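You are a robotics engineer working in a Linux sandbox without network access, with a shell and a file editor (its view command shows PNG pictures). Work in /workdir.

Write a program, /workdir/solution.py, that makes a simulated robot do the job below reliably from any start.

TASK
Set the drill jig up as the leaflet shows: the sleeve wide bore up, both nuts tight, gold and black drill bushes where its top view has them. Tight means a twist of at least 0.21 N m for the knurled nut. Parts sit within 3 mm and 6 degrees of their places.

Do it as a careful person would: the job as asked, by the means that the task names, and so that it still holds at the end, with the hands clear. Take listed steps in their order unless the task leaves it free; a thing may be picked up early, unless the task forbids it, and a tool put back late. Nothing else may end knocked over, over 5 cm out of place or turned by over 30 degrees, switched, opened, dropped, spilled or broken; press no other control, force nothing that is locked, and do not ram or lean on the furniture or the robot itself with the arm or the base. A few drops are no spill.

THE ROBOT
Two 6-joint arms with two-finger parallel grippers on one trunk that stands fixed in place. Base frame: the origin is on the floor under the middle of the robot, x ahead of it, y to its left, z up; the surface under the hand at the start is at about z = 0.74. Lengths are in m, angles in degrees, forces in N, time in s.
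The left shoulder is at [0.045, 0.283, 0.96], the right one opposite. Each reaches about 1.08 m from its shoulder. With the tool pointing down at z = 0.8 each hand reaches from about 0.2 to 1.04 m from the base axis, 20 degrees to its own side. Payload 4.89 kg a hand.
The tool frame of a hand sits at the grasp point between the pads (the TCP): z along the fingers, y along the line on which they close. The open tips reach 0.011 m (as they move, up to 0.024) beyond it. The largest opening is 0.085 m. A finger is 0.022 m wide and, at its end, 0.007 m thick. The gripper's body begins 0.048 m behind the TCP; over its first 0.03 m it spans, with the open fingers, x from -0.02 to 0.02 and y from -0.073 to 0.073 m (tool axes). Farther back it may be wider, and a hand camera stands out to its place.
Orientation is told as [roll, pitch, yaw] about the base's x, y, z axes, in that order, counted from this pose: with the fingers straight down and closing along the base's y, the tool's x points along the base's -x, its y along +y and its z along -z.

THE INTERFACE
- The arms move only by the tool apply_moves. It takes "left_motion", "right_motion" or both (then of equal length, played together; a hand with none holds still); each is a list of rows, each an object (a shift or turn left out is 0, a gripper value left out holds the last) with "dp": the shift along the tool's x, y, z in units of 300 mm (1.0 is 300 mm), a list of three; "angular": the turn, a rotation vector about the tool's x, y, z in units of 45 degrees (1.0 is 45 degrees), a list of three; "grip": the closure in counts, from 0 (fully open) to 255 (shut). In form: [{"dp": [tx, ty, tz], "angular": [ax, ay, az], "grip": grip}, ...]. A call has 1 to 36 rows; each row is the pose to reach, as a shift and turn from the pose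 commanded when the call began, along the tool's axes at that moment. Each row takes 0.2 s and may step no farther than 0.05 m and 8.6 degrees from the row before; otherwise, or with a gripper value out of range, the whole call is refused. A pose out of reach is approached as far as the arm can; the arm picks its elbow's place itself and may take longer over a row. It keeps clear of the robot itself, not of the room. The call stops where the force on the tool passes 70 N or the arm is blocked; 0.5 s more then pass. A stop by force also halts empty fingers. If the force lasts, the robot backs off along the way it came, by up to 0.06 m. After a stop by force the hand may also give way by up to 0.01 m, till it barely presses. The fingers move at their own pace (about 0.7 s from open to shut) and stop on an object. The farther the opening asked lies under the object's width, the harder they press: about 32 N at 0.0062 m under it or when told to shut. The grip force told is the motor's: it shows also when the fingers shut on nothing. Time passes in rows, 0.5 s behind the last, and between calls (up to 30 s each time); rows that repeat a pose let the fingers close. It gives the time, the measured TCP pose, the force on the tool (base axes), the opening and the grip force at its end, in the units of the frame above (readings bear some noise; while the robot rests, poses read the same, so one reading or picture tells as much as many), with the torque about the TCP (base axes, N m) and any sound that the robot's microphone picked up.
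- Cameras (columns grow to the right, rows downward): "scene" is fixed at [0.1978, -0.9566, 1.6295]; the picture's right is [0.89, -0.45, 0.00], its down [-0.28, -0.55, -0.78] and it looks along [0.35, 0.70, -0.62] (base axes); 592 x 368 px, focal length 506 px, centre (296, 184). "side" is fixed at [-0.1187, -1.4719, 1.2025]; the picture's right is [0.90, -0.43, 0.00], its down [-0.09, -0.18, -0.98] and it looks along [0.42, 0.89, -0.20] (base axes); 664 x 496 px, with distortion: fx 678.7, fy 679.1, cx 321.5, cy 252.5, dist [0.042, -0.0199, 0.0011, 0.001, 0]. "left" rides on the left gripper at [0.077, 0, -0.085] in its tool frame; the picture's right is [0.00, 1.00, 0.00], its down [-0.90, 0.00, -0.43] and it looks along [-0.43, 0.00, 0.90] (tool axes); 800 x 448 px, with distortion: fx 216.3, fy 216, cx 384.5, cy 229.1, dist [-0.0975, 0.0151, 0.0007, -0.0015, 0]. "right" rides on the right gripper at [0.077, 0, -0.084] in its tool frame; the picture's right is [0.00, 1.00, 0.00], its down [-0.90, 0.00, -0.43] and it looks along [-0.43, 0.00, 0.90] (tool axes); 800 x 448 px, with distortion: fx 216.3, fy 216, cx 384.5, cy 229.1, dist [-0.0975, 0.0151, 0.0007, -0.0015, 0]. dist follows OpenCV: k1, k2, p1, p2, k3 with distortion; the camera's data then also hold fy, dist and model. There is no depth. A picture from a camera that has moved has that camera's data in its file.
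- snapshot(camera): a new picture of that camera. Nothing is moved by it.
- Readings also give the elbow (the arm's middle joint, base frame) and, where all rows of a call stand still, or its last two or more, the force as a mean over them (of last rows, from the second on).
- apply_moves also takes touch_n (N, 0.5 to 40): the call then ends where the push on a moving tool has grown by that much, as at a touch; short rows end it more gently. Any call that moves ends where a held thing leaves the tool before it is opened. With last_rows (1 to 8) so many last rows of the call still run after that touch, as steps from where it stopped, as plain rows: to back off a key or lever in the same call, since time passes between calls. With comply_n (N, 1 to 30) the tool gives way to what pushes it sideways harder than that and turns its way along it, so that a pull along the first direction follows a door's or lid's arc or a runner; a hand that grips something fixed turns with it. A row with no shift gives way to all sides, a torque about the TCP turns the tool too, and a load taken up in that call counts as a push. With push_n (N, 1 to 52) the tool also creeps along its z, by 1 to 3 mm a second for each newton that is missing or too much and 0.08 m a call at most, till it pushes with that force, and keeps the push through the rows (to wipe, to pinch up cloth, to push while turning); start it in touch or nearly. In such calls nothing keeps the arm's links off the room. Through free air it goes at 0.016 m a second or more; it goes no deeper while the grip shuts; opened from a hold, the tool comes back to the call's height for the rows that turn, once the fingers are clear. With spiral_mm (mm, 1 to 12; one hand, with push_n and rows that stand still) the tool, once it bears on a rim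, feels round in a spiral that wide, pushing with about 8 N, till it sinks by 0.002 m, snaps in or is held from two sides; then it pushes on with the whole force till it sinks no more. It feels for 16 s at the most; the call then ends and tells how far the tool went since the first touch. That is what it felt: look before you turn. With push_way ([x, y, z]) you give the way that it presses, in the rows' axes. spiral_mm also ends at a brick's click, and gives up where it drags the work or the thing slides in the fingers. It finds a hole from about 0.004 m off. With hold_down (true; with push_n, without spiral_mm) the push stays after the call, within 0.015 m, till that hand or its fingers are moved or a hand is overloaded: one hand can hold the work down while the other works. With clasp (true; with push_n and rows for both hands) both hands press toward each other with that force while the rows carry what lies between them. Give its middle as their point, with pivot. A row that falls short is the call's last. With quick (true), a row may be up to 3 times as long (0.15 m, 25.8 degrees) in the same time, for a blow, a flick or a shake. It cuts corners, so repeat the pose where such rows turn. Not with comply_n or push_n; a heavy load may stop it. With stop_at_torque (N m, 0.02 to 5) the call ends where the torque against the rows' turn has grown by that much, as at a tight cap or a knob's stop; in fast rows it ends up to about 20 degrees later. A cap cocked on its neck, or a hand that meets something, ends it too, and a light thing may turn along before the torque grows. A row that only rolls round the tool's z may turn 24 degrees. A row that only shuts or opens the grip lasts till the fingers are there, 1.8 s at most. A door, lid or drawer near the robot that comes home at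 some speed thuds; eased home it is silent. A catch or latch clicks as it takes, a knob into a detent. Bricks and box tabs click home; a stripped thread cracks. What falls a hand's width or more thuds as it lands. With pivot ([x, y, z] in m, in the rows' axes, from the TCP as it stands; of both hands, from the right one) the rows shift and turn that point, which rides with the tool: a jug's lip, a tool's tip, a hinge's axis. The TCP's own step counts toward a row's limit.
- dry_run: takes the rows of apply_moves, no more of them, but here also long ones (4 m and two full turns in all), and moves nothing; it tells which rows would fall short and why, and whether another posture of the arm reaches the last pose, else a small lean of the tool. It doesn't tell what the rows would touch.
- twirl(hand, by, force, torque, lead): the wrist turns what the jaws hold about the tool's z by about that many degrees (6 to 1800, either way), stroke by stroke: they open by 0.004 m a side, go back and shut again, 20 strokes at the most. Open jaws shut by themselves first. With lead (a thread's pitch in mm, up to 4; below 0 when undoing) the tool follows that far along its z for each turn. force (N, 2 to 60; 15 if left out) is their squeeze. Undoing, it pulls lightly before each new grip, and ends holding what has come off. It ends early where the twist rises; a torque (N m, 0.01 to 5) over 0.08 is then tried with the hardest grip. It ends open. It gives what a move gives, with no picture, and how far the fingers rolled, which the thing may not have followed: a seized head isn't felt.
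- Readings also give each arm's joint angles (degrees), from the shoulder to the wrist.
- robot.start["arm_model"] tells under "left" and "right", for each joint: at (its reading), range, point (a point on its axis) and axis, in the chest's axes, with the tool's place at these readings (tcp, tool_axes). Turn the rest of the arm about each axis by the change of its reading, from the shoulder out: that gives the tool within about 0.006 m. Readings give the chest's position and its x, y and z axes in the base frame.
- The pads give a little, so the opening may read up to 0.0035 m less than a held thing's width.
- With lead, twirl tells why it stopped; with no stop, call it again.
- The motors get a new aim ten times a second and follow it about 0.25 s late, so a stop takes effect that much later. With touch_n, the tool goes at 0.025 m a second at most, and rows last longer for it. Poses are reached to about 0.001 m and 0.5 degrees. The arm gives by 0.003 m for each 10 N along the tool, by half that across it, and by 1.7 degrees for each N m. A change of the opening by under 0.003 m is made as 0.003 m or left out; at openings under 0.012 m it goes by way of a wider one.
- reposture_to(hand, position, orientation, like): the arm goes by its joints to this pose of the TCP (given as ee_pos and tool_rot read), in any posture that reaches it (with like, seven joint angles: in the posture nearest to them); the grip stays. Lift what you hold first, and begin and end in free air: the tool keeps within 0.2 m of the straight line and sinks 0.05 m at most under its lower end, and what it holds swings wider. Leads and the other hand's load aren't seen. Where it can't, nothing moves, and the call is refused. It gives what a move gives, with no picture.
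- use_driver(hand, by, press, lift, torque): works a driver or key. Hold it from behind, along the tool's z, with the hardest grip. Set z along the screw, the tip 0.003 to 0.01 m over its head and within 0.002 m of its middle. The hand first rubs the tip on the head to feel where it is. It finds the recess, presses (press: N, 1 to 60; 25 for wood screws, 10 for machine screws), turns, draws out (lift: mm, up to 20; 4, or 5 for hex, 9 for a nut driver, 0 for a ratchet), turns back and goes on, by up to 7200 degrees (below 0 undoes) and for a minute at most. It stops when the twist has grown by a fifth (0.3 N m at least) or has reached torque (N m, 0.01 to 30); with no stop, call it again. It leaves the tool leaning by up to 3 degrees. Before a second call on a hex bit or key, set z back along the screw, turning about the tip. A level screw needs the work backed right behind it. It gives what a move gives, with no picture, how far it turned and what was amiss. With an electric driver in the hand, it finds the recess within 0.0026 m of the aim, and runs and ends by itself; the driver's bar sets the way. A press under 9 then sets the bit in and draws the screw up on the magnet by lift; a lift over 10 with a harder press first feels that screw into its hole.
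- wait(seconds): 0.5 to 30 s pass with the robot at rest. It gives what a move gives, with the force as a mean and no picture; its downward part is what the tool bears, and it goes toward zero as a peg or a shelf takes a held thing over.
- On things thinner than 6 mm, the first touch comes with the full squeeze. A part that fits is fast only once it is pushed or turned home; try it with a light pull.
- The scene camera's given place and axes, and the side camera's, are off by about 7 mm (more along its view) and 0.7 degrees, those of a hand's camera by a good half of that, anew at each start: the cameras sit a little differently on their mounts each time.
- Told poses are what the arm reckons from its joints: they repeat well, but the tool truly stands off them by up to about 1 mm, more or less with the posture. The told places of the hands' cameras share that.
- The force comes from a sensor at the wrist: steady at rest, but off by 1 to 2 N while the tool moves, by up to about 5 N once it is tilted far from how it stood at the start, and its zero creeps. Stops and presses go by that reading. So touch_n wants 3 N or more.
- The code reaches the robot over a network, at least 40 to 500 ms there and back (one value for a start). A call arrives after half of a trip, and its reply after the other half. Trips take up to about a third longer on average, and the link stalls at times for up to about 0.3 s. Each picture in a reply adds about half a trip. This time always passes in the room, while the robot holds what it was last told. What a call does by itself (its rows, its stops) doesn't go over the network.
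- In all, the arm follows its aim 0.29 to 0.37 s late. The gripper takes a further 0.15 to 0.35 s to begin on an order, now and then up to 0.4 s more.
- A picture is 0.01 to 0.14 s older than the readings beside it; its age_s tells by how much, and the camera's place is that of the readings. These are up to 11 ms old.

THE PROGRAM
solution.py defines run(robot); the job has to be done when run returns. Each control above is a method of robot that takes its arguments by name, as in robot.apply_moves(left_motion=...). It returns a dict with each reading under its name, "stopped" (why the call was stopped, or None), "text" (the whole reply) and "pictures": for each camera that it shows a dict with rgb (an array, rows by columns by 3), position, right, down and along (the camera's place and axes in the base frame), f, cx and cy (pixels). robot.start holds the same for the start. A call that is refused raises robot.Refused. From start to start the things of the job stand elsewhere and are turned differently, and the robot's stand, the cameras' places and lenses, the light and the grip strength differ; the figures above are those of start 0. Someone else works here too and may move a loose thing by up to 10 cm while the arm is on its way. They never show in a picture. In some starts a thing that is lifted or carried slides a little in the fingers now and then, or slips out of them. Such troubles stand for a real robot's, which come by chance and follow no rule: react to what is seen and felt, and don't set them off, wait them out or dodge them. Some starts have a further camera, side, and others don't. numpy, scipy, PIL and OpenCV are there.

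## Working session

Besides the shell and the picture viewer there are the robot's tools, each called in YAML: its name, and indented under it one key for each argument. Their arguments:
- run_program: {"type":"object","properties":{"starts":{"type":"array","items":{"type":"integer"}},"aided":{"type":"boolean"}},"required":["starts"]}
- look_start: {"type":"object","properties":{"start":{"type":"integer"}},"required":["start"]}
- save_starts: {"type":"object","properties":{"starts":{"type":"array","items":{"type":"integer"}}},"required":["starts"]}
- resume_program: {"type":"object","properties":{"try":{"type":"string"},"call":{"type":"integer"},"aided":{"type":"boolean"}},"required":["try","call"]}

Start 0 reads:
t: 0.0
left_ee_pos: [0.5084, 0.2353, 1.0921]
left_tool_rot: [0.0, 0.0, 0.0]
left_force: [0.0, 0.0, 0.0]
left_torque: [0.0, 0.0, 0.0]
left_width: 0.0851
left_grasp_force: 0.0
left_joint angles: [6.4, -3.0, 0.0, 100.4, 97.4, 90.0, 6.3]
left_elbow: [0.0369, 0.4158, 1.3839]
right_ee_pos: [0.5698, -0.2127, 1.018]
right_tool_rot: [0.0, 0.0, 0.0]
right_force: [0.0, 0.0, 0.0]
right_torque: [0.0, 0.0, 0.0]
right_width: 0.0851
right_grasp_force: 0.1
right_joint angles: [8.1, 8.2, 0.0, 99.7, 107.9, 90.0, 8.1]
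right_elbow: [0.1191, -0.405, 1.381]
chest position: [0.0001, 0.0, 0.9601]
chest axes: [[1.0, 0.0, 0.0], [0.0, 1.0, 0.0], [0.0, 0.0, 1.0]]
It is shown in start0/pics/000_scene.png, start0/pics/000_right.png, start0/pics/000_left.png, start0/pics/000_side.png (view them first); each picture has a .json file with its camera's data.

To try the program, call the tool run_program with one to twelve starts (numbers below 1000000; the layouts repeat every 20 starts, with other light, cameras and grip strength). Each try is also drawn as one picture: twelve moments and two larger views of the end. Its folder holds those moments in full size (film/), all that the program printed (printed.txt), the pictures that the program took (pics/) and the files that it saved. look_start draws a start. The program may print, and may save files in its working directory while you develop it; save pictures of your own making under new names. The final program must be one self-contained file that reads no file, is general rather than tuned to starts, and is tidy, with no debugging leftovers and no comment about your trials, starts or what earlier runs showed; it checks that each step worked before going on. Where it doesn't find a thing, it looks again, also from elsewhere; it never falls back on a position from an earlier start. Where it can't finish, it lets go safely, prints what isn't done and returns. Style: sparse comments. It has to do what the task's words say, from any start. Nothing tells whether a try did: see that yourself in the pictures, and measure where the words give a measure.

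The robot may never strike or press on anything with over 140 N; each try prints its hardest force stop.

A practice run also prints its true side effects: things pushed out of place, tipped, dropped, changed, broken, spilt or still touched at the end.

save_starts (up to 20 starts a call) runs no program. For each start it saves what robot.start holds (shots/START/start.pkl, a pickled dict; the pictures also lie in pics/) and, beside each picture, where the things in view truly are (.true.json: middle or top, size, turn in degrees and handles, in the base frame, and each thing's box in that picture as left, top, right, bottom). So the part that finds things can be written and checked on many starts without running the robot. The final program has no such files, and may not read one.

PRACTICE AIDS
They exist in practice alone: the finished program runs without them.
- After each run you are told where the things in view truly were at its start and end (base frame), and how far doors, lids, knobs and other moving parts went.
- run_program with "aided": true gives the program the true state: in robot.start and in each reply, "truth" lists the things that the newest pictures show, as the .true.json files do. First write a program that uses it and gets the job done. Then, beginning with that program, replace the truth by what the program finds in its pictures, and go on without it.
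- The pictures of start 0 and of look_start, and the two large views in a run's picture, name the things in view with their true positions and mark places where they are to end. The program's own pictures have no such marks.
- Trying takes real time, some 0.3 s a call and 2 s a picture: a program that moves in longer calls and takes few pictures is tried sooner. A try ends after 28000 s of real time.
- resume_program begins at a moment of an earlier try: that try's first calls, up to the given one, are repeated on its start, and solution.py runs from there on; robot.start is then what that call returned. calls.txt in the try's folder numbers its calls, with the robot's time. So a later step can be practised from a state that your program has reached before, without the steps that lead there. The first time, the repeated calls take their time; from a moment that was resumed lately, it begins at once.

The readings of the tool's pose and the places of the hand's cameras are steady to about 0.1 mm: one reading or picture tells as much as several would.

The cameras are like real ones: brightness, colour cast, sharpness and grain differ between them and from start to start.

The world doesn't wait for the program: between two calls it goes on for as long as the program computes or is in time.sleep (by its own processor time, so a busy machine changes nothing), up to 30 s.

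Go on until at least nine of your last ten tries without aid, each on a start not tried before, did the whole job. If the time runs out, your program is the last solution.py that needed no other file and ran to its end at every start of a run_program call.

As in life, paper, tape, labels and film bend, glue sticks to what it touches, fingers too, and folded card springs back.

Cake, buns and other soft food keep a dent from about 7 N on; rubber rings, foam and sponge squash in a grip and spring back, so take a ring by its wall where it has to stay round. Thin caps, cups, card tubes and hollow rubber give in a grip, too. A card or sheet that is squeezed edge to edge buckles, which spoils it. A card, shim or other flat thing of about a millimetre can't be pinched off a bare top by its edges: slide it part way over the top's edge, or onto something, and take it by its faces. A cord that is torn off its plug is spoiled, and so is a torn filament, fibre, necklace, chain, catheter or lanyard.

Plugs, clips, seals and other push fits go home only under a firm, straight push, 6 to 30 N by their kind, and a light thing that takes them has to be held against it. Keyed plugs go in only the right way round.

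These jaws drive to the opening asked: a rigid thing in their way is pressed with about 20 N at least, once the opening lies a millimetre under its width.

```bash
cd /workdir; ls -laR . | head -50; cat start0/pics/*.json; nproc; python3 -c "import cv2, scipy, numpy; print(cv2.__version__, scipy.__version__, numpy.__version__)"
```

```text
.:
total 16
drwxr-xr-x  4 agent agent 4096 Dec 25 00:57 .
drwxr-xr-x 22 root  root  4096 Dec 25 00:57 ..
drwxr-xr-x  2 agent agent 4096 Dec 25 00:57 pics
drwxr-xr-x  3 agent agent 4096 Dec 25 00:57 start0

./pics:
total 8
drwxr-xr-x 2 agent agent 4096 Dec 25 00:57 .
drwxr-xr-x 4 agent agent 4096 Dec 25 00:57 ..

./start0:
total 12
drwxr-xr-x 3 agent agent 4096 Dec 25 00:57 .
drwxr-xr-x 4 agent agent 4096 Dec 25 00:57 ..
drwxr-xr-x 2 agent agent 4096 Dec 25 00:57 pics

./start0/pics:
total 1884
drwxr-xr-x 2 agent agent   4096 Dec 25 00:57 .
drwxr-xr-x 3 agent agent   4096 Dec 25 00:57 ..
-rw-r--r-- 1 agent agent    263 Jan  1  1970 000_left.json
-rw-r--r-- 1 agent agent 514483 Jan  1  1970 000_left.png
-rw-r--r-- 1 agent agent    276 Jan  1  1970 000_right.json
-rw-r--r-- 1 agent agent 558157 Jan  1  1970 000_right.png
-rw-r--r-- 1 agent agent    198 Jan  1  1970 000_scene.json
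-rw-r--r-- 1 agent agent 370640 Jan  1  1970 000_scene.png
-rw-r--r-- 1 agent agent    274 Jan  1  1970 000_side.json
-rw-r--r-- 1 agent agent 454191 Jan  1  1970 000_side.png
{"position": [0.432, 0.2354, 1.1766], "right": [0.0, 1.0, 0.0], "down": [0.9029, 0.0, 0.4299], "along": [0.4299, 0.0001, -0.9029], "f": 216.3, "cx": 384.5, "cy": 229.1, "fy": 216.0, "dist": [-0.0975, 0.0151, 0.0007, -0.0015, 0], "model": "radial", "age_s": 0.108}{"position": [0.4924, -0.2127, 1.1026], "right": [0.0001, 1.0, -0.0007], "down": [0.9027, 0.0002, 0.4303], "along": [0.4303, -0.0006, -0.9027], "f": 216.3, "cx": 384.5, "cy": 229.1, "fy": 216.0, "dist": [-0.0975, 0.0151, 0.0007, -0.0015, 0], "model": "radial", "age_s": 0.097}{"position": [0.1978, -0.9566, 1.6295], "right": [0.8923, -0.4515, 0.0], "down": [-0.2798, -0.553, -0.7848], "along": [0.3543, 0.7003, -0.6197], "f": 505.5, "cx": 296.0, "cy": 184.0, "age_s": 0.095}{"position": [-0.1187, -1.4719, 1.2025], "right": [0.9038, -0.428, 0.0], "down": [-0.085, -0.1796, -0.9801], "along": [0.4195, 0.8858, -0.1987], "f": 678.7, "cx": 321.5, "cy": 252.5, "fy": 679.1, "dist": [0.042, -0.0199, 0.0011, 0.001, 0], "model": "radial", "age_s": 0.112}2
4.12.0 1.16.1 2.3.5
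```

View /workdir/start0/pics/000_scene.png

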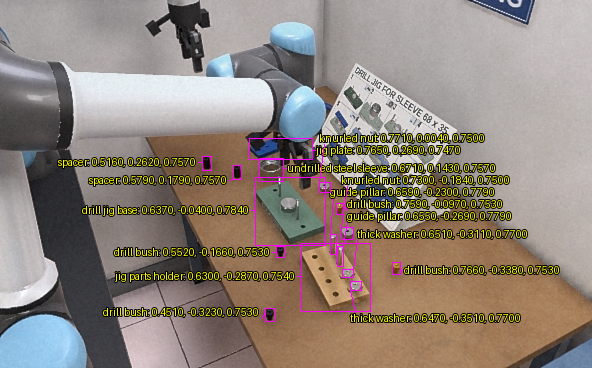

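View /workdir/start0/pics/000_right.png

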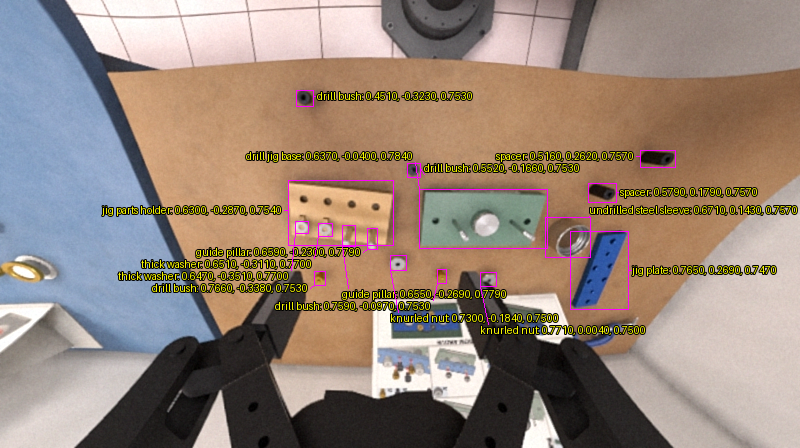

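View /workdir/start0/pics/000_left.png

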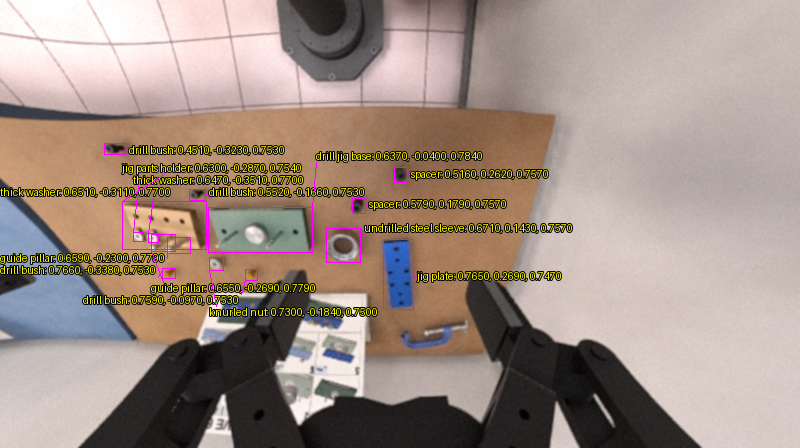

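View /workdir/start0/pics/000_side.png

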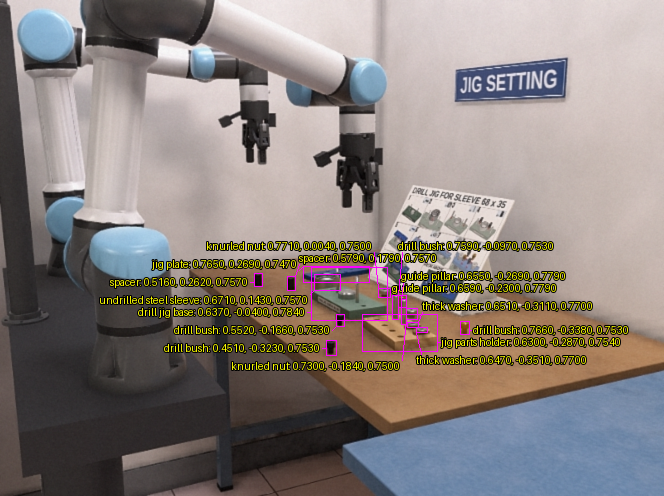

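save_starts:
  starts: [0,1,2,3,4,5,6,7,8,9,10,11,12,13,14,15,16,17,18,19]

```text
shots/0: start.pkl, pics/000_scene.true.json, pics/000_right.true.json, pics/000_left.true.json, pics/000_side.true.json
shots/1: start.pkl, pics/000_scene.true.json, pics/000_right.true.json, pics/000_left.true.json, pics/000_side.true.json
shots/2: start.pkl, pics/000_scene.true.json, pics/000_right.true.json, pics/000_left.true.json, pics/000_side.true.json
shots/3: start.pkl, pics/000_scene.true.json, pics/000_right.true.json, pics/000_left.true.json, pics/000_side.true.json
shots/4: start.pkl, pics/000_scene.true.json, pics/000_right.true.json, pics/000_left.true.json, pics/000_side.true.json
shots/5: start.pkl, pics/000_scene.true.json, pics/000_right.true.json, pics/000_left.true.json, pics/000_side.true.json
shots/6: start.pkl, pics/000_scene.true.json, pics/000_right.true.json, pics/000_left.true.json, pics/000_side.true.json
shots/7: start.pkl, pics/000_scene.true.json, pics/000_right.true.json, pics/000_left.true.json, pics/000_side.true.json
shots/8: start.pkl, pics/000_scene.true.json, pics/000_right.true.json, pics/000_left.true.json, pics/000_side.true.json
shots/9: start.pkl, pics/000_scene.true.json, pics/000_right.true.json, pics/000_left.true.json, pics/000_side.true.json
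shots/10: start.pkl, pics/000_scene.true.json, pics/000_right.true.json, pics/000_left.true.json, pics/000_side.true.json
shots/11: start.pkl, pics/000_scene.true.json, pics/000_right.true.json, pics/000_left.true.json, pics/000_side.true.json
shots/12: start.pkl, pics/000_scene.true.json, pics/000_right.true.json, pics/000_left.true.json, pics/000_side.true.json
shots/13: start.pkl, pics/000_scene.true.json, pics/000_right.true.json, pics/000_left.true.json, pics/000_side.true.json
shots/14: start.pkl, pics/000_scene.true.json, pics/000_right.true.json, pics/000_left.true.json, pics/000_side.true.json
shots/15: start.pkl, pics/000_scene.true.json, pics/000_right.true.json, pics/000_left.true.json, pics/000_side.true.json
shots/16: start.pkl, pics/000_scene.true.json, pics/000_right.true.json, pics/000_left.true.json, pics/000_side.true.json
shots/17: start.pkl, pics/000_scene.true.json, pics/000_right.true.json, pics/000_left.true.json, pics/000_side.true.json
shots/18: start.pkl, pics/000_scene.true.json, pics/000_right.true.json, pics/000_left.true.json, pics/000_side.true.json
shots/19: start.pkl, pics/000_scene.true.json, pics/000_right.true.json, pics/000_left.true.json, pics/000_side.true.json
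```

```bash
cd /workdir; ls shots/0 shots/0/pics; cat shots/0/pics/000_right.true.json; echo; python3 -c "
import pickle
d=pickle.load(open('shots/0/start.pkl','rb'))
for k,v in d.items():
    if k=='pictures':
        for c,p in v.items(): print(c,{a:(b.shape if hasattr(b,'shape') and a=='rgb' else b) for a,b in p.items()})
    else: print(k,':',v)
"
```

```text
shots/0:
pics
start.pkl

shots/0/pics:
000_left.json
000_left.png
000_left.true.json
000_right.json
000_right.png
000_right.true.json
000_scene.json
000_scene.png
000_scene.true.json
000_side.json
000_side.png
000_side.true.json
{"time_s": 0.0, "things": [{"name": "undrilled steel sleeve", "centre": [0.671, 0.143, 0.757], "size": [0.068, 0.068, 0.035], "yaw": 25.0, "tilt": 0, "foot_top_z": [0.74, 0.775], "box": [545, 217, 590, 257]}, {"name": "jig plate", "centre": [0.765, 0.269, 0.747], "size": [0.198, 0.058, 0.014], "yaw": -173.0, "tilt": 0, "foot_top_z": [0.74, 0.754], "box": [570, 231, 628, 309]}, {"name": "guide pillar", "centre": [0.659, -0.23, 0.779], "size": [0.012, 0.012, 0.068], "yaw": -96.0, "tilt": 0, "foot_top_z": [0.745, 0.813], "box": [367, 228, 377, 249]}, {"name": "spacer", "centre": [0.516, 0.262, 0.757], "size": [0.022, 0.022, 0.035], "yaw": 165.0, "tilt": 0, "foot_top_z": [0.74, 0.775], "box": [640, 150, 675, 167]}, {"name": "thick washer", "centre": [0.651, -0.311, 0.77], "size": [0.023, 0.023, 0.004], "yaw": -96.0, "tilt": 0, "foot_top_z": [0.768, 0.772], "box": [318, 223, 332, 236]}, {"name": "guide pillar", "centre": [0.655, -0.269, 0.779], "size": [0.012, 0.012, 0.068], "yaw": -96.0, "tilt": 0, "foot_top_z": [0.745, 0.813], "box": [342, 225, 355, 246]}, {"name": "spacer", "centre": [0.579, 0.179, 0.757], "size": [0.022, 0.022, 0.035], "yaw": -149.0, "tilt": 0, "foot_top_z": [0.74, 0.775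], "box": [588, 183, 616, 202]}, {"name": "thick washer", "centre": [0.647, -0.351, 0.77], "size": [0.023, 0.023, 0.004], "yaw": -96.0, "tilt": 0, "foot_top_z": [0.768, 0.772], "box": [295, 221, 308, 233]}, {"name": "drill bush", "centre": [0.759, -0.097, 0.753], "size": [0.019, 0.019, 0.026], "yaw": -36.0, "tilt": 0, "foot_top_z": [0.74, 0.765], "box": [437, 269, 446, 283]}, {"name": "drill bush", "centre": [0.766, -0.338, 0.753], "size": [0.019, 0.019, 0.026], "yaw": 105.0, "tilt": 0, "foot_top_z": [0.74, 0.765], "box": [314, 271, 325, 285]}, {"name": "drill bush", "centre": [0.451, -0.323, 0.753], "size": [0.019, 0.019, 0.026], "yaw": -36.0, "tilt": 0, "foot_top_z": [0.74, 0.765], "box": [296, 90, 313, 106]}, {"name": "drill bush", "centre": [0.552, -0.166, 0.753], "size": [0.019, 0.019, 0.026], "yaw": 8.0, "tilt": 0, "foot_top_z": [0.74, 0.765], "box": [407, 163, 420, 177]}, {"name": "knurled nut", "centre": [0.73, -0.184, 0.75], "size": [0.03, 0.03, 0.019], "yaw": 51.0, "tilt": 0, "foot_top_z": [0.74, 0.759], "box": [390, 255, 406, 270]}, {"name": "knurled nut", "centre": [0.771, 0.004, 0.75], "size": [0.03, 0.03, 0.019], "yaw": -140.0, "tilt": 0, "foot_top_z": [0.74, 0.759], "box": [480, 272, 496, 286]}, {"name": "jig parts holder", "centre": [0.63, -0.287, 0.754], "size": [0.17, 0.095, 0.028], "yaw": -96.0, "tilt": 0, "foot_top_z": [0.74, 0.768], "box": [288, 180, 393, 245]}, {"name": "drill jig base", "centre": [0.637, -0.04, 0.784], "size": [0.21, 0.1, 0.089], "yaw": -90.0, "tilt": 0, "foot_top_z": [0.74, 0.829], "box": [419, 189, 547, 248]}]}
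stopped : None
text : t: 0.0
left_ee_pos: [0.5084, 0.2353, 1.0921]
left_tool_rot: [0.0, 0.0, 0.0]
left_force: [0.0, 0.0, 0.0]
left_torque: [0.0, 0.0, 0.0]
left_width: 0.0851
left_grasp_force: 0.0
left_joint angles: [6.4, -3.0, 0.0, 100.4, 97.4, 90.0, 6.3]
left_elbow: [0.0369, 0.4158, 1.3839]
right_ee_pos: [0.5698, -0.2127, 1.018]
right_tool_rot: [0.0, 0.0, 0.0]
right_force: [0.0, 0.0, 0.0]
right_torque: [0.0, 0.0, 0.0]
right_width: 0.0851
right_grasp_force: 0.1
right_joint angles: [8.1, 8.2, 0.0, 99.7, 107.9, 90.0, 8.1]
right_elbow: [0.1191, -0.405, 1.381]
chest position: [0.0001, 0.0, 0.9601]
chest axes: [[1.0, 0.0, 0.0], [0.0, 1.0, 0.0], [0.0, 0.0, 1.0]]
t : 0.0
left_ee_pos : [0.5084, 0.2353, 1.0921]
left_tool_rot : [0.0, 0.0, 0.0]
left_force : [0.0, 0.0, 0.0]
left_torque : [0.0, 0.0, 0.0]
left_width : 0.0851
left_grasp_force : 0.0
left_joint angles : [6.4, -3.0, 0.0, 100.4, 97.4, 90.0, 6.3]
left_elbow : [0.0369, 0.4158, 1.3839]
right_ee_pos : [0.5698, -0.2127, 1.018]
right_tool_rot : [0.0, 0.0, 0.0]
right_force : [0.0, 0.0, 0.0]
right_torque : [0.0, 0.0, 0.0]
right_width : 0.0851
right_grasp_force : 0.1
right_joint angles : [8.1, 8.2, 0.0, 99.7, 107.9, 90.0, 8.1]
right_elbow : [0.1191, -0.405, 1.381]
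chest position : [0.0001, 0.0, 0.9601]
chest axes : [[1.0, 0.0, 0.0], [0.0, 1.0, 0.0], [0.0, 0.0, 1.0]]
scene {'position': array([ 0.1978, -0.9566,  1.6295]), 'right': array([ 0.8923, -0.4515,  0.    ]), 'down': array([-0.2798, -0.553 , -0.7848]), 'along': array([ 0.3543,  0.7003, -0.6197]), 'f': 505.5, 'cx': 296.0, 'cy': 184.0, 'age_s': 0.095, 'rgb': (368, 592, 3)}
right {'position': array([ 0.4924, -0.2127,  1.1026]), 'right': array([ 1.e-04,  1.e+00, -7.e-04]), 'down': array([9.027e-01, 2.000e-04, 4.303e-01]), 'along': array([ 4.303e-01, -6.000e-04, -9.027e-01]), 'f': 216.3, 'cx': 384.5, 'cy': 229.1, 'fy': 216.0, 'dist': array([-0.0975,  0.0151,  0.0007, -0.0015,  0.    ]), 'model': 'radial', 'age_s': 0.097, 'rgb': (448, 800, 3)}
left {'position': array([0.432 , 0.2354, 1.1766]), 'right': array([0., 1., 0.]), 'down': array([0.9029, 0.    , 0.4299]), 'along': array([ 4.299e-01,  1.000e-04, -9.029e-01]), 'f': 216.3, 'cx': 384.5, 'cy': 229.1, 'fy': 216.0, 'dist': array([-0.0975,  0.0151,  0.0007, -0.0015,  0.    ]), 'model': 'radial', 'age_s': 0.108, 'rgb': (448, 800, 3)}
side {'position': array([-0.1187, -1.4719,  1.2025]), 'right': array([ 0.9038, -0.428 ,  0.    ]), 'down': array([-0.085 , -0.1796, -0.9801]), 'along': array([ 0.4195,  0.8858, -0.1987]), 'f': 678.7, 'cx': 321.5, 'cy': 252.5, 'fy': 679.1, 'dist': array([ 0.042 , -0.0199,  0.0011,  0.001 ,  0.    ]), 'model': 'radial', 'age_s': 0.112, 'rgb': (496, 664, 3)}
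arm_model : {'left': {'at': [6.36, -3.04, 0.0, 100.41, 97.35, 90.0, 6.32], 'range': [[-170.0, 170.0], [-95.0, 112.0], [0.0, 0.0], [2.0, 164.0], [-66.0, 273.0], [-170.0, 170.0], [-175.0, 175.0]], 'point': [[0.06, 0.42, 0.0], [0.0447, 0.2828, 0.0], [0.0447, 0.2828, 0.0], [0.0368, 0.4155, 0.4244], [0.4232, 0.3725, 0.3741], [0.4091, 0.2463, 0.3741], [0.5085, 0.2352, 0.2741]], 'axis': [[0.0, 0.0, -1.0], [0.1107, 0.9939, 0.0], [0.0, 0.0, 0.0], [0.1107, 0.9939, 0.0], [-0.1107, -0.9939, 0.0], [0.9939, -0.1107, -0.0002], [0.0002, 0.0, 1.0]], 'slides': [False, False, False, False, False, False, False], 'tcp': [0.5084, 0.2352, 0.1321], 'tool_axes': [[-1.0, 0.0006, 0.0002], [0.0006, 1.0, 0.0], [-0.0002, 0.0, -1.0]]}, 'right': {'at': [8.05, 8.2, 0.0, 99.72, 107.94, 90.03, 8.08], 'range': [[-170.0, 170.0], [-95.0, 112.0], [0.0, 0.0], [2.0, 164.0], [-66.0, 273.0], [-170.0, 170.0], [-175.0, 175.0]], 'point': [[0.06, -0.42, 0.0], [0.0407, -0.2834, 0.0], [0.0407, -0.2834, 0.0], [0.119, -0.4046, 0.4207], [0.4883, -0.3523, 0.3001], [0.4705, -0.2266, 0.3001], [0.5696, -0.2126, 0.2001]], 'axis': [[0.0, 0.0, 1.0], [-0.1401, 0.9901, 0.0], [0.0, 0.0, 0.0], [-0.1401, 0.9901, 0.0], [0.1401, -0.9901, 0.0], [-0.9901, -0.1401, -0.0004], [0.0005, -0.0005, -1.0]], 'slides': [False, False, False, False, False, False, False], 'tcp': [0.5697, -0.2127, 0.0581], 'tool_axes': [[-1.0, 0.0005, -0.0005], [0.0005, 1.0, -0.0005], [0.0005, -0.0005, -1.0]]}}
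```

```bash
cd /workdir; mkdir -p dev; cat > dev/summ.py <<'E'
import json,glob,pickle,numpy as np
for s in range(20):
    d=pickle.load(open(f'shots/{s}/start.pkl','rb'))
    th={}
    for f in glob.glob(f'shots/{s}/pics/*.true.json'):
        for t in json.load(open(f))['things']:
            th[(t['name'],tuple(t['centre']))]=t
    print('==',s,d['left_ee_pos'],d['right_ee_pos'],d['left_tool_rot'],d['right_tool_rot'],d['chest position'],list(d['pictures']))
    for k in sorted(th):
        t=th[k]; print('   ',t['name'],t['centre'],t['size'],t['yaw'],t['tilt'],t['foot_top_z'])
E
python3 dev/summ.py | head -120
```

```text
== 0 [0.5084, 0.2353, 1.0921] [0.5698, -0.2127, 1.018] [0.0, 0.0, 0.0] [0.0, 0.0, 0.0] [0.0001, 0.0, 0.9601] ['scene', 'right', 'left', 'side']
    drill bush [0.451, -0.323, 0.753] [0.019, 0.019, 0.026] -36.0 0 [0.74, 0.765]
    drill bush [0.552, -0.166, 0.753] [0.019, 0.019, 0.026] 8.0 0 [0.74, 0.765]
    drill bush [0.759, -0.097, 0.753] [0.019, 0.019, 0.026] -36.0 0 [0.74, 0.765]
    drill bush [0.766, -0.338, 0.753] [0.019, 0.019, 0.026] 105.0 0 [0.74, 0.765]
    drill jig base [0.637, -0.04, 0.784] [0.21, 0.1, 0.089] -90.0 0 [0.74, 0.829]
    guide pillar [0.655, -0.269, 0.779] [0.012, 0.012, 0.068] -96.0 0 [0.745, 0.813]
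    guide pillar [0.659, -0.23, 0.779] [0.012, 0.012, 0.068] -96.0 0 [0.745, 0.813]
    jig parts holder [0.63, -0.287, 0.754] [0.17, 0.095, 0.028] -96.0 0 [0.74, 0.768]
    jig plate [0.765, 0.269, 0.747] [0.198, 0.058, 0.014] -173.0 0 [0.74, 0.754]
    knurled nut [0.73, -0.184, 0.75] [0.03, 0.03, 0.019] 51.0 0 [0.74, 0.759]
    knurled nut [0.771, 0.004, 0.75] [0.03, 0.03, 0.019] -140.0 0 [0.74, 0.759]
    spacer [0.516, 0.262, 0.757] [0.022, 0.022, 0.035] 165.0 0 [0.74, 0.775]
    spacer [0.579, 0.179, 0.757] [0.022, 0.022, 0.035] -149.0 0 [0.74, 0.775]
    thick washer [0.647, -0.351, 0.77] [0.023, 0.023, 0.004] -96.0 0 [0.768, 0.772]
    thick washer [0.651, -0.311, 0.77] [0.023, 0.023, 0.004] -96.0 0 [0.768, 0.772]
    undrilled steel sleeve [0.671, 0.143, 0.757] [0.068, 0.068, 0.035] 25.0 0 [0.74, 0.775]
== 1 [0.5211, 0.2075, 1.0827] [0.604, -0.3703, 1.0288] [-0.1, 0.0, -0.1] [-0.2, -0.1, 0.1] [-0.0, -0.0, 0.9601] ['scene', 'right', 'left', 'side']
    drill bush [0.475, -0.354, 0.753] [0.019, 0.019, 0.026] 162.0 0 [0.74, 0.765]
    drill bush [0.641, -0.379, 0.753] [0.019, 0.019, 0.026] -105.0 0 [0.74, 0.765]
    drill bush [0.664, -0.47, 0.753] [0.019, 0.019, 0.026] -174.0 0 [0.74, 0.765]
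    drill bush [0.856, -0.24, 0.753] [0.019, 0.019, 0.026] -60.0 0 [0.74, 0.765]
    drill jig base [0.637, -0.04, 0.784] [0.21, 0.1, 0.089] -90.0 0 [0.74, 0.829]
    guide pillar [0.7, -0.244, 0.779] [0.012, 0.012, 0.068] -91.0 0 [0.745, 0.813]
    guide pillar [0.701, -0.204, 0.779] [0.012, 0.012, 0.068] -91.0 0 [0.745, 0.813]
    jig parts holder [0.677, -0.264, 0.754] [0.17, 0.095, 0.028] -91.0 0 [0.74, 0.768]
    jig plate [0.701, 0.199, 0.747] [0.198, 0.058, 0.014] -49.0 0 [0.74, 0.754]
    knurled nut [0.541, -0.343, 0.75] [0.03, 0.03, 0.019] 150.0 0 [0.74, 0.759]
    knurled nut [0.825, -0.458, 0.75] [0.03, 0.03, 0.019] -166.0 0 [0.74, 0.759]
    spacer [0.517, 0.202, 0.757] [0.022, 0.022, 0.035] 82.0 0 [0.74, 0.775]
    spacer [0.578, 0.322, 0.757] [0.022, 0.022, 0.035] -174.0 0 [0.74, 0.775]
    thick washer [0.7, -0.326, 0.77] [0.023, 0.023, 0.004] -91.0 0 [0.768, 0.772]
    thick washer [0.7, -0.286, 0.77] [0.023, 0.023, 0.004] -91.0 0 [0.768, 0.772]
    undrilled steel sleeve [0.476, 0.022, 0.757] [0.068, 0.068, 0.035] -42.0 0 [0.74, 0.775]
== 2 [0.6108, 0.2733, 1.0351] [0.5469, -0.124, 1.0107] [0.0, 0.0, 0.0] [0.0, 0.0, 0.0] [-0.0, -0.0001, 0.96] ['scene', 'right', 'left', 'side']
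    drill bush [0.357, -0.05, 0.753] [0.019, 0.019, 0.026] 32.0 0 [0.74, 0.765]
    drill bush [0.647, -0.077, 0.753] [0.019, 0.019, 0.026] -139.0 0 [0.74, 0.765]
    drill bush [0.649, 0.008, 0.753] [0.019, 0.019, 0.026] -49.0 0 [0.74, 0.765]
    drill bush [0.678, -0.262, 0.753] [0.019, 0.019, 0.026] 136.0 0 [0.74, 0.765]
    drill jig base [0.487, 0.01, 0.784] [0.21, 0.1, 0.089] -90.0 0 [0.74, 0.829]
    guide pillar [0.483, -0.236, 0.779] [0.012, 0.012, 0.068] -123.0 0 [0.745, 0.813]
    guide pillar [0.504, -0.203, 0.779] [0.012, 0.012, 0.068] -123.0 0 [0.745, 0.813]
    jig parts holder [0.453, -0.241, 0.754] [0.17, 0.095, 0.028] -123.0 0 [0.74, 0.768]
    jig plate [0.573, 0.369, 0.747] [0.198, 0.058, 0.014] 153.0 0 [0.74, 0.754]
    knurled nut [0.355, -0.421, 0.75] [0.03, 0.03, 0.019] -146.0 0 [0.74, 0.759]
    knurled nut [0.382, -0.003, 0.75] [0.03, 0.03, 0.019] 168.0 0 [0.74, 0.759]
    spacer [0.33, 0.096, 0.757] [0.022, 0.022, 0.035] 88.0 0 [0.74, 0.775]
    spacer [0.451, 0.168, 0.757] [0.022, 0.022, 0.035] -40.0 0 [0.74, 0.775]
    thick washer [0.439, -0.306, 0.77] [0.023, 0.023, 0.004] -123.0 0 [0.768, 0.772]
    thick washer [0.461, -0.272, 0.77] [0.023, 0.023, 0.004] -123.0 0 [0.768, 0.772]
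    undrilled steel sleeve [0.341, 0.293, 0.757] [0.068, 0.068, 0.035] 110.0 0 [0.74, 0.775]
== 3 [0.5503, 0.2909, 1.0025] [0.5309, -0.1792, 1.0688] [0.0, 0.0, 0.0] [0.0, 0.0, 0.0] [-0.0, -0.0001, 0.96] ['scene', 'right', 'left', 'side']
    drill bush [0.403, -0.244, 0.753] [0.019, 0.019, 0.026] 156.0 0 [0.74, 0.765]
    drill bush [0.429, -0.196, 0.753] [0.019, 0.019, 0.026] 61.0 0 [0.74, 0.765]
    drill bush [0.452, -0.138, 0.753] [0.019, 0.019, 0.026] -40.0 0 [0.74, 0.765]
    drill bush [0.588, -0.033, 0.753] [0.019, 0.019, 0.026] 86.0 0 [0.74, 0.765]
    drill jig base [0.487, 0.01, 0.784] [0.21, 0.1, 0.089] -90.0 0 [0.74, 0.829]
    guide pillar [0.549, -0.259, 0.779] [0.012, 0.012, 0.068] -97.0 0 [0.745, 0.813]
    guide pillar [0.554, -0.22, 0.779] [0.012, 0.012, 0.068] -97.0 0 [0.745, 0.813]
    jig parts holder [0.524, -0.277, 0.754] [0.17, 0.095, 0.028] -97.0 0 [0.74, 0.768]
    jig plate [0.58, 0.365, 0.747] [0.198, 0.058, 0.014] -56.0 0 [0.74, 0.754]
    knurled nut [0.303, 0.085, 0.75] [0.03, 0.03, 0.019] 100.0 0 [0.74, 0.759]
    knurled nut [0.414, -0.396, 0.75] [0.03, 0.03, 0.019] -98.0 0 [0.74, 0.759]
    spacer [0.329, 0.235, 0.757] [0.022, 0.022, 0.035] -150.0 0 [0.74, 0.775]
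    spacer [0.633, -0.048, 0.757] [0.022, 0.022, 0.035] -31.0 0 [0.74, 0.775]
    thick washer [0.54, -0.341, 0.77] [0.023, 0.023, 0.004] -97.0 0 [0.768, 0.772]
    thick washer [0.545, -0.301, 0.77] [0.023, 0.023, 0.004] -97.0 0 [0.768, 0.772]
    undrilled steel sleeve [0.477, 0.191, 0.757] [0.068, 0.068, 0.035] 163.0 0 [0.74, 0.775]
== 4 [0.6194, 0.2623, 1.0748] [0.7009, -0.3368, 1.0094] [0.0, 0.0, 0.1] [0.0, 0.0, 0.0] [-0.0001, 0.0, 0.9598] ['scene', 'right', 'left', 'side']
    drill bush [0.544, -0.026, 0.753] [0.019, 0.019, 0.026] 81.0 0 [0.74, 0.765]
    drill bush [0.588, -0.327, 0.753] [0.019, 0.019, 0.026] 116.0 0 [0.74, 0.765]
    drill bush [0.715, -0.407, 0.753] [0.019, 0.019, 0.026] -72.0 0 [0.74, 0.765]
    drill bush [0.788, -0.32, 0.753] [0.019, 0.019, 0.026] 101.0 0 [0.74, 0.765]
    drill jig base [0.687, -0.04, 0.784] [0.21, 0.1, 0.089] -90.0 0 [0.74, 0.829]
    guide pillar [0.706, -0.23, 0.779] [0.012, 0.012, 0.068] -89.0 0 [0.745, 0.813]
    guide pillar [0.707, -0.27, 0.779] [0.012, 0.012, 0.068] -89.0 0 [0.745, 0.813]
    jig parts holder [0.685, -0.29, 0.754] [0.17, 0.095, 0.028] -89.0 0 [0.74, 0.768]
    jig plate [0.61, 0.307, 0.747] [0.198, 0.058, 0.014] 152.0 0 [0.74, 0.754]
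    knurled nut [0.787, -0.393, 0.75] [0.03, 0.03, 0.019] 30.0 0 [0.74, 0.759]
    knurled nut [0.825, -0.025, 0.75] [0.03, 0.03, 0.019] -67.0 0 [0.74, 0.759]
    spacer [0.5, 0.16, 0.757] [0.022, 0.022, 0.035] -54.0 0 [0.74, 0.775]
    spacer [0.789, 0.094, 0.757] [0.022, 0.022, 0.035] 42.0 0 [0.74, 0.775]
    thick washer [0.709, -0.312, 0.77] [0.023, 0.023, 0.004] -89.0 0 [0.768, 0.772]
    thick washer [0.71, -0.352, 0.77] [0.023, 0.023, 0.004] -89.0 0 [0.768, 0.772]
    undrilled steel sleeve [0.531, 0.069, 0.757] [0.068, 0.068, 0.035] 15.0 0 [0.74, 0.775]
== 5 [0.5207, 0.2068, 1.0909] [0.5365, -0.1625, 1.0755] [0.1, 0.1, -0.2] [0.0, 0.0, 0.0] [0.0, -0.0, 0.9601] ['scene', 'right', 'left', 'side']
    drill bush [0.469, -0.084, 0.753] [0.019, 0.019, 0.026] -84.0 0 [0.74, 0.765]
    drill bush [0.516, -0.34, 0.753] [0.019, 0.019, 0.026] 38.0 0 [0.74, 0.765]
    drill bush [0.537, -0.075, 0.753] [0.019, 0.019, 0.026] -109.0 0 [0.74, 0.765]
    drill bush [0.592, -0.124, 0.753] [0.019, 0.019, 0.026] -174.0 0 [0.74, 0.765]
    drill jig base [0.637, 0.01, 0.784] [0.21, 0.1, 0.089] -90.0 0 [0.74, 0.829]
    guide pillar [0.695, -0.15, 0.779] [0.012, 0.012, 0.068] -64.0 0 [0.745, 0.813]
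    guide pillar [0.712, -0.186, 0.779] [0.012, 0.012, 0.068] -64.0 0 [0.745, 0.813]
    jig parts holder [0.701, -0.214, 0.754] [0.17, 0.095, 0.028] -64.0 0 [0.74, 0.768]
    jig plate [0.605, 0.256, 0.747] [0.198, 0.058, 0.014] -97.0 0 [0.74, 0.754]
    knurled nut [0.535, -0.15, 0.75] [0.03, 0.03, 0.019] 104.0 0 [0.74, 0.759]
    knurled nut [0.547, -0.238, 0.75] [0.03, 0.03, 0.019] 61.0 0 [0.74, 0.759]
    spacer [0.527, 0.084, 0.757] [0.022, 0.022, 0.035] 160.0 0 [0.74, 0.775]
    spacer [0.534, 0.253, 0.757] [0.022, 0.022, 0.035] -49.0 0 [0.74, 0.775]
    thick washer [0.731, -0.224, 0.77] [0.023, 0.023, 0.004] -64.0 0 [0.768, 0.772]
    thick washer [0.749, -0.26, 0.77] [0.023, 0.023, 0.004] -64.0 0 [0.768, 0.772]
    undrilled steel sleeve [0.497, 0.166, 0.757] [0.068, 0.068, 0.035] 19.0 0 [0.74, 0.775]
== 6 [0.621, 0.3867, 1.0559] [0.6251, -0.1979, 1.0748] [-0.1, 0.1, 0.4] [0.0, 0.0, 0.0] [0.0001, 0.0001, 0.96] ['scene', 'right', 'left', 'side']
    drill bush [0.282, 0.024, 0.753] [0.019, 0.019, 0.026] 81.0 0 [0.74, 0.765]
    drill bush [0.336, -0.064, 0.753] [0.019, 0.019, 0.026] 143.0 0 [0.74, 0.765]
    drill bush [0.536, 0.07, 0.753] [0.019, 0.019, 0.026] 129.0 0 [0.74, 0.765]
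    drill bush [0.537, -0.025, 0.753] [0.019, 0.019, 0.026] 5.0 0 [0.74, 0.765]
    guide pillar [0.537, -0.092, 0.779] [0.012, 0.012, 0.068] -76.0 0 [0.745, 0.813]
    guide pillar [0.546, -0.131, 0.779] [0.012, 0.012, 0.068] -76.0 0 [0.745, 0.813]
    jig parts holder [0.529, -0.156, 0.754] [0.17, 0.095, 0.028] -76.0 0 [0.74, 0.768]
    jig plate [0.473, 0.458, 0.747] [0.198, 0.058, 0.014] 34.0 0 [0.74, 0.754]
    knurled nut [0.341, -0.176, 0.75] [0.03, 0.03, 0.019] -87.0 0 [0.74, 0.759]
    knurled nut [0.399, -0.214, 0.75] [0.03, 0.03, 0.019] -69.0 0 [0.74, 0.759]
    leaflet [0.724, -0.019, 0.873] [0.42, 0.193, 0.265] -87.0 0 [0.74, 1.005]
    spacer [0.288, 0.11, 0.757] [0.022, 0.022, 0.035] 71.0 0 [0.74, 0.775]
    spacer [0.529, 0.207, 0.757] [0.022, 0.022, 0.035] 82.0 0 [0.74, 0.775]
    thick washer [0.557, -0.172, 0.77] [0.023, 0.023, 0.004] -76.0 0 [0.768, 0.772]
    thick washer [0.567, -0.211, 0.77] [0.023, 0.023, 0.004] -76.0 0 [0.768, 0.772]
    undrilled steel sleeve [0.305, 0.216, 0.757] [0.068, 0.068, 0.035] -83.0 0 [0.74, 0.775]
== 7 [0.6705, 0.3599, 0.9956] [0.6589, -0.2534, 0.9933] [0.0, 0.0, 0.0] [0.0, 0.0, 0.0] [-0.0, 0.0002, 0.9602] ['scene', 'right', 'left', 'side']Traceback (most recent call last):
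  File "/workdir/dev/summ.py", line 10, in <module>
    t=th[k]; print('   ',t['name'],t['centre'],t['size'],t['yaw'],t['tilt'],t['foot_top_z'])
             ~~~~~^^^^^^^^^^^^^^^^^^^^^^^^^^^^^^^^^^^^^^^^^^^^^^^^^^^^^^^^^^^^^^^^^^^^^^^^^^
BrokenPipeError: [Errno 32] Broken pipe
```

```bash
cd /workdir; python3 -c "
from PIL import Image
ims=[Image.open(f'shots/{s}/pics/000_scene.png').convert('RGB') for s in range(20)]
print([i.size for i in ims])
for k in range(2):
    W=Image.new('RGB',(3*640,4*400))
    for i,im in enumerate(ims[k*10:k*10+10]):
        W.paste(im,((i%3)*640,(i//3)*400))
    W.save(f'dev/scenes{k}.png')
"
```

```text
[(592, 368), (592, 368), (592, 368), (592, 368), (592, 368), (592, 368), (592, 368), (592, 368), (592, 368), (592, 368), (592, 368), (592, 368), (592, 368), (592, 368), (592, 368), (592, 368), (592, 368), (592, 368), (592, 368), (592, 368)]
```

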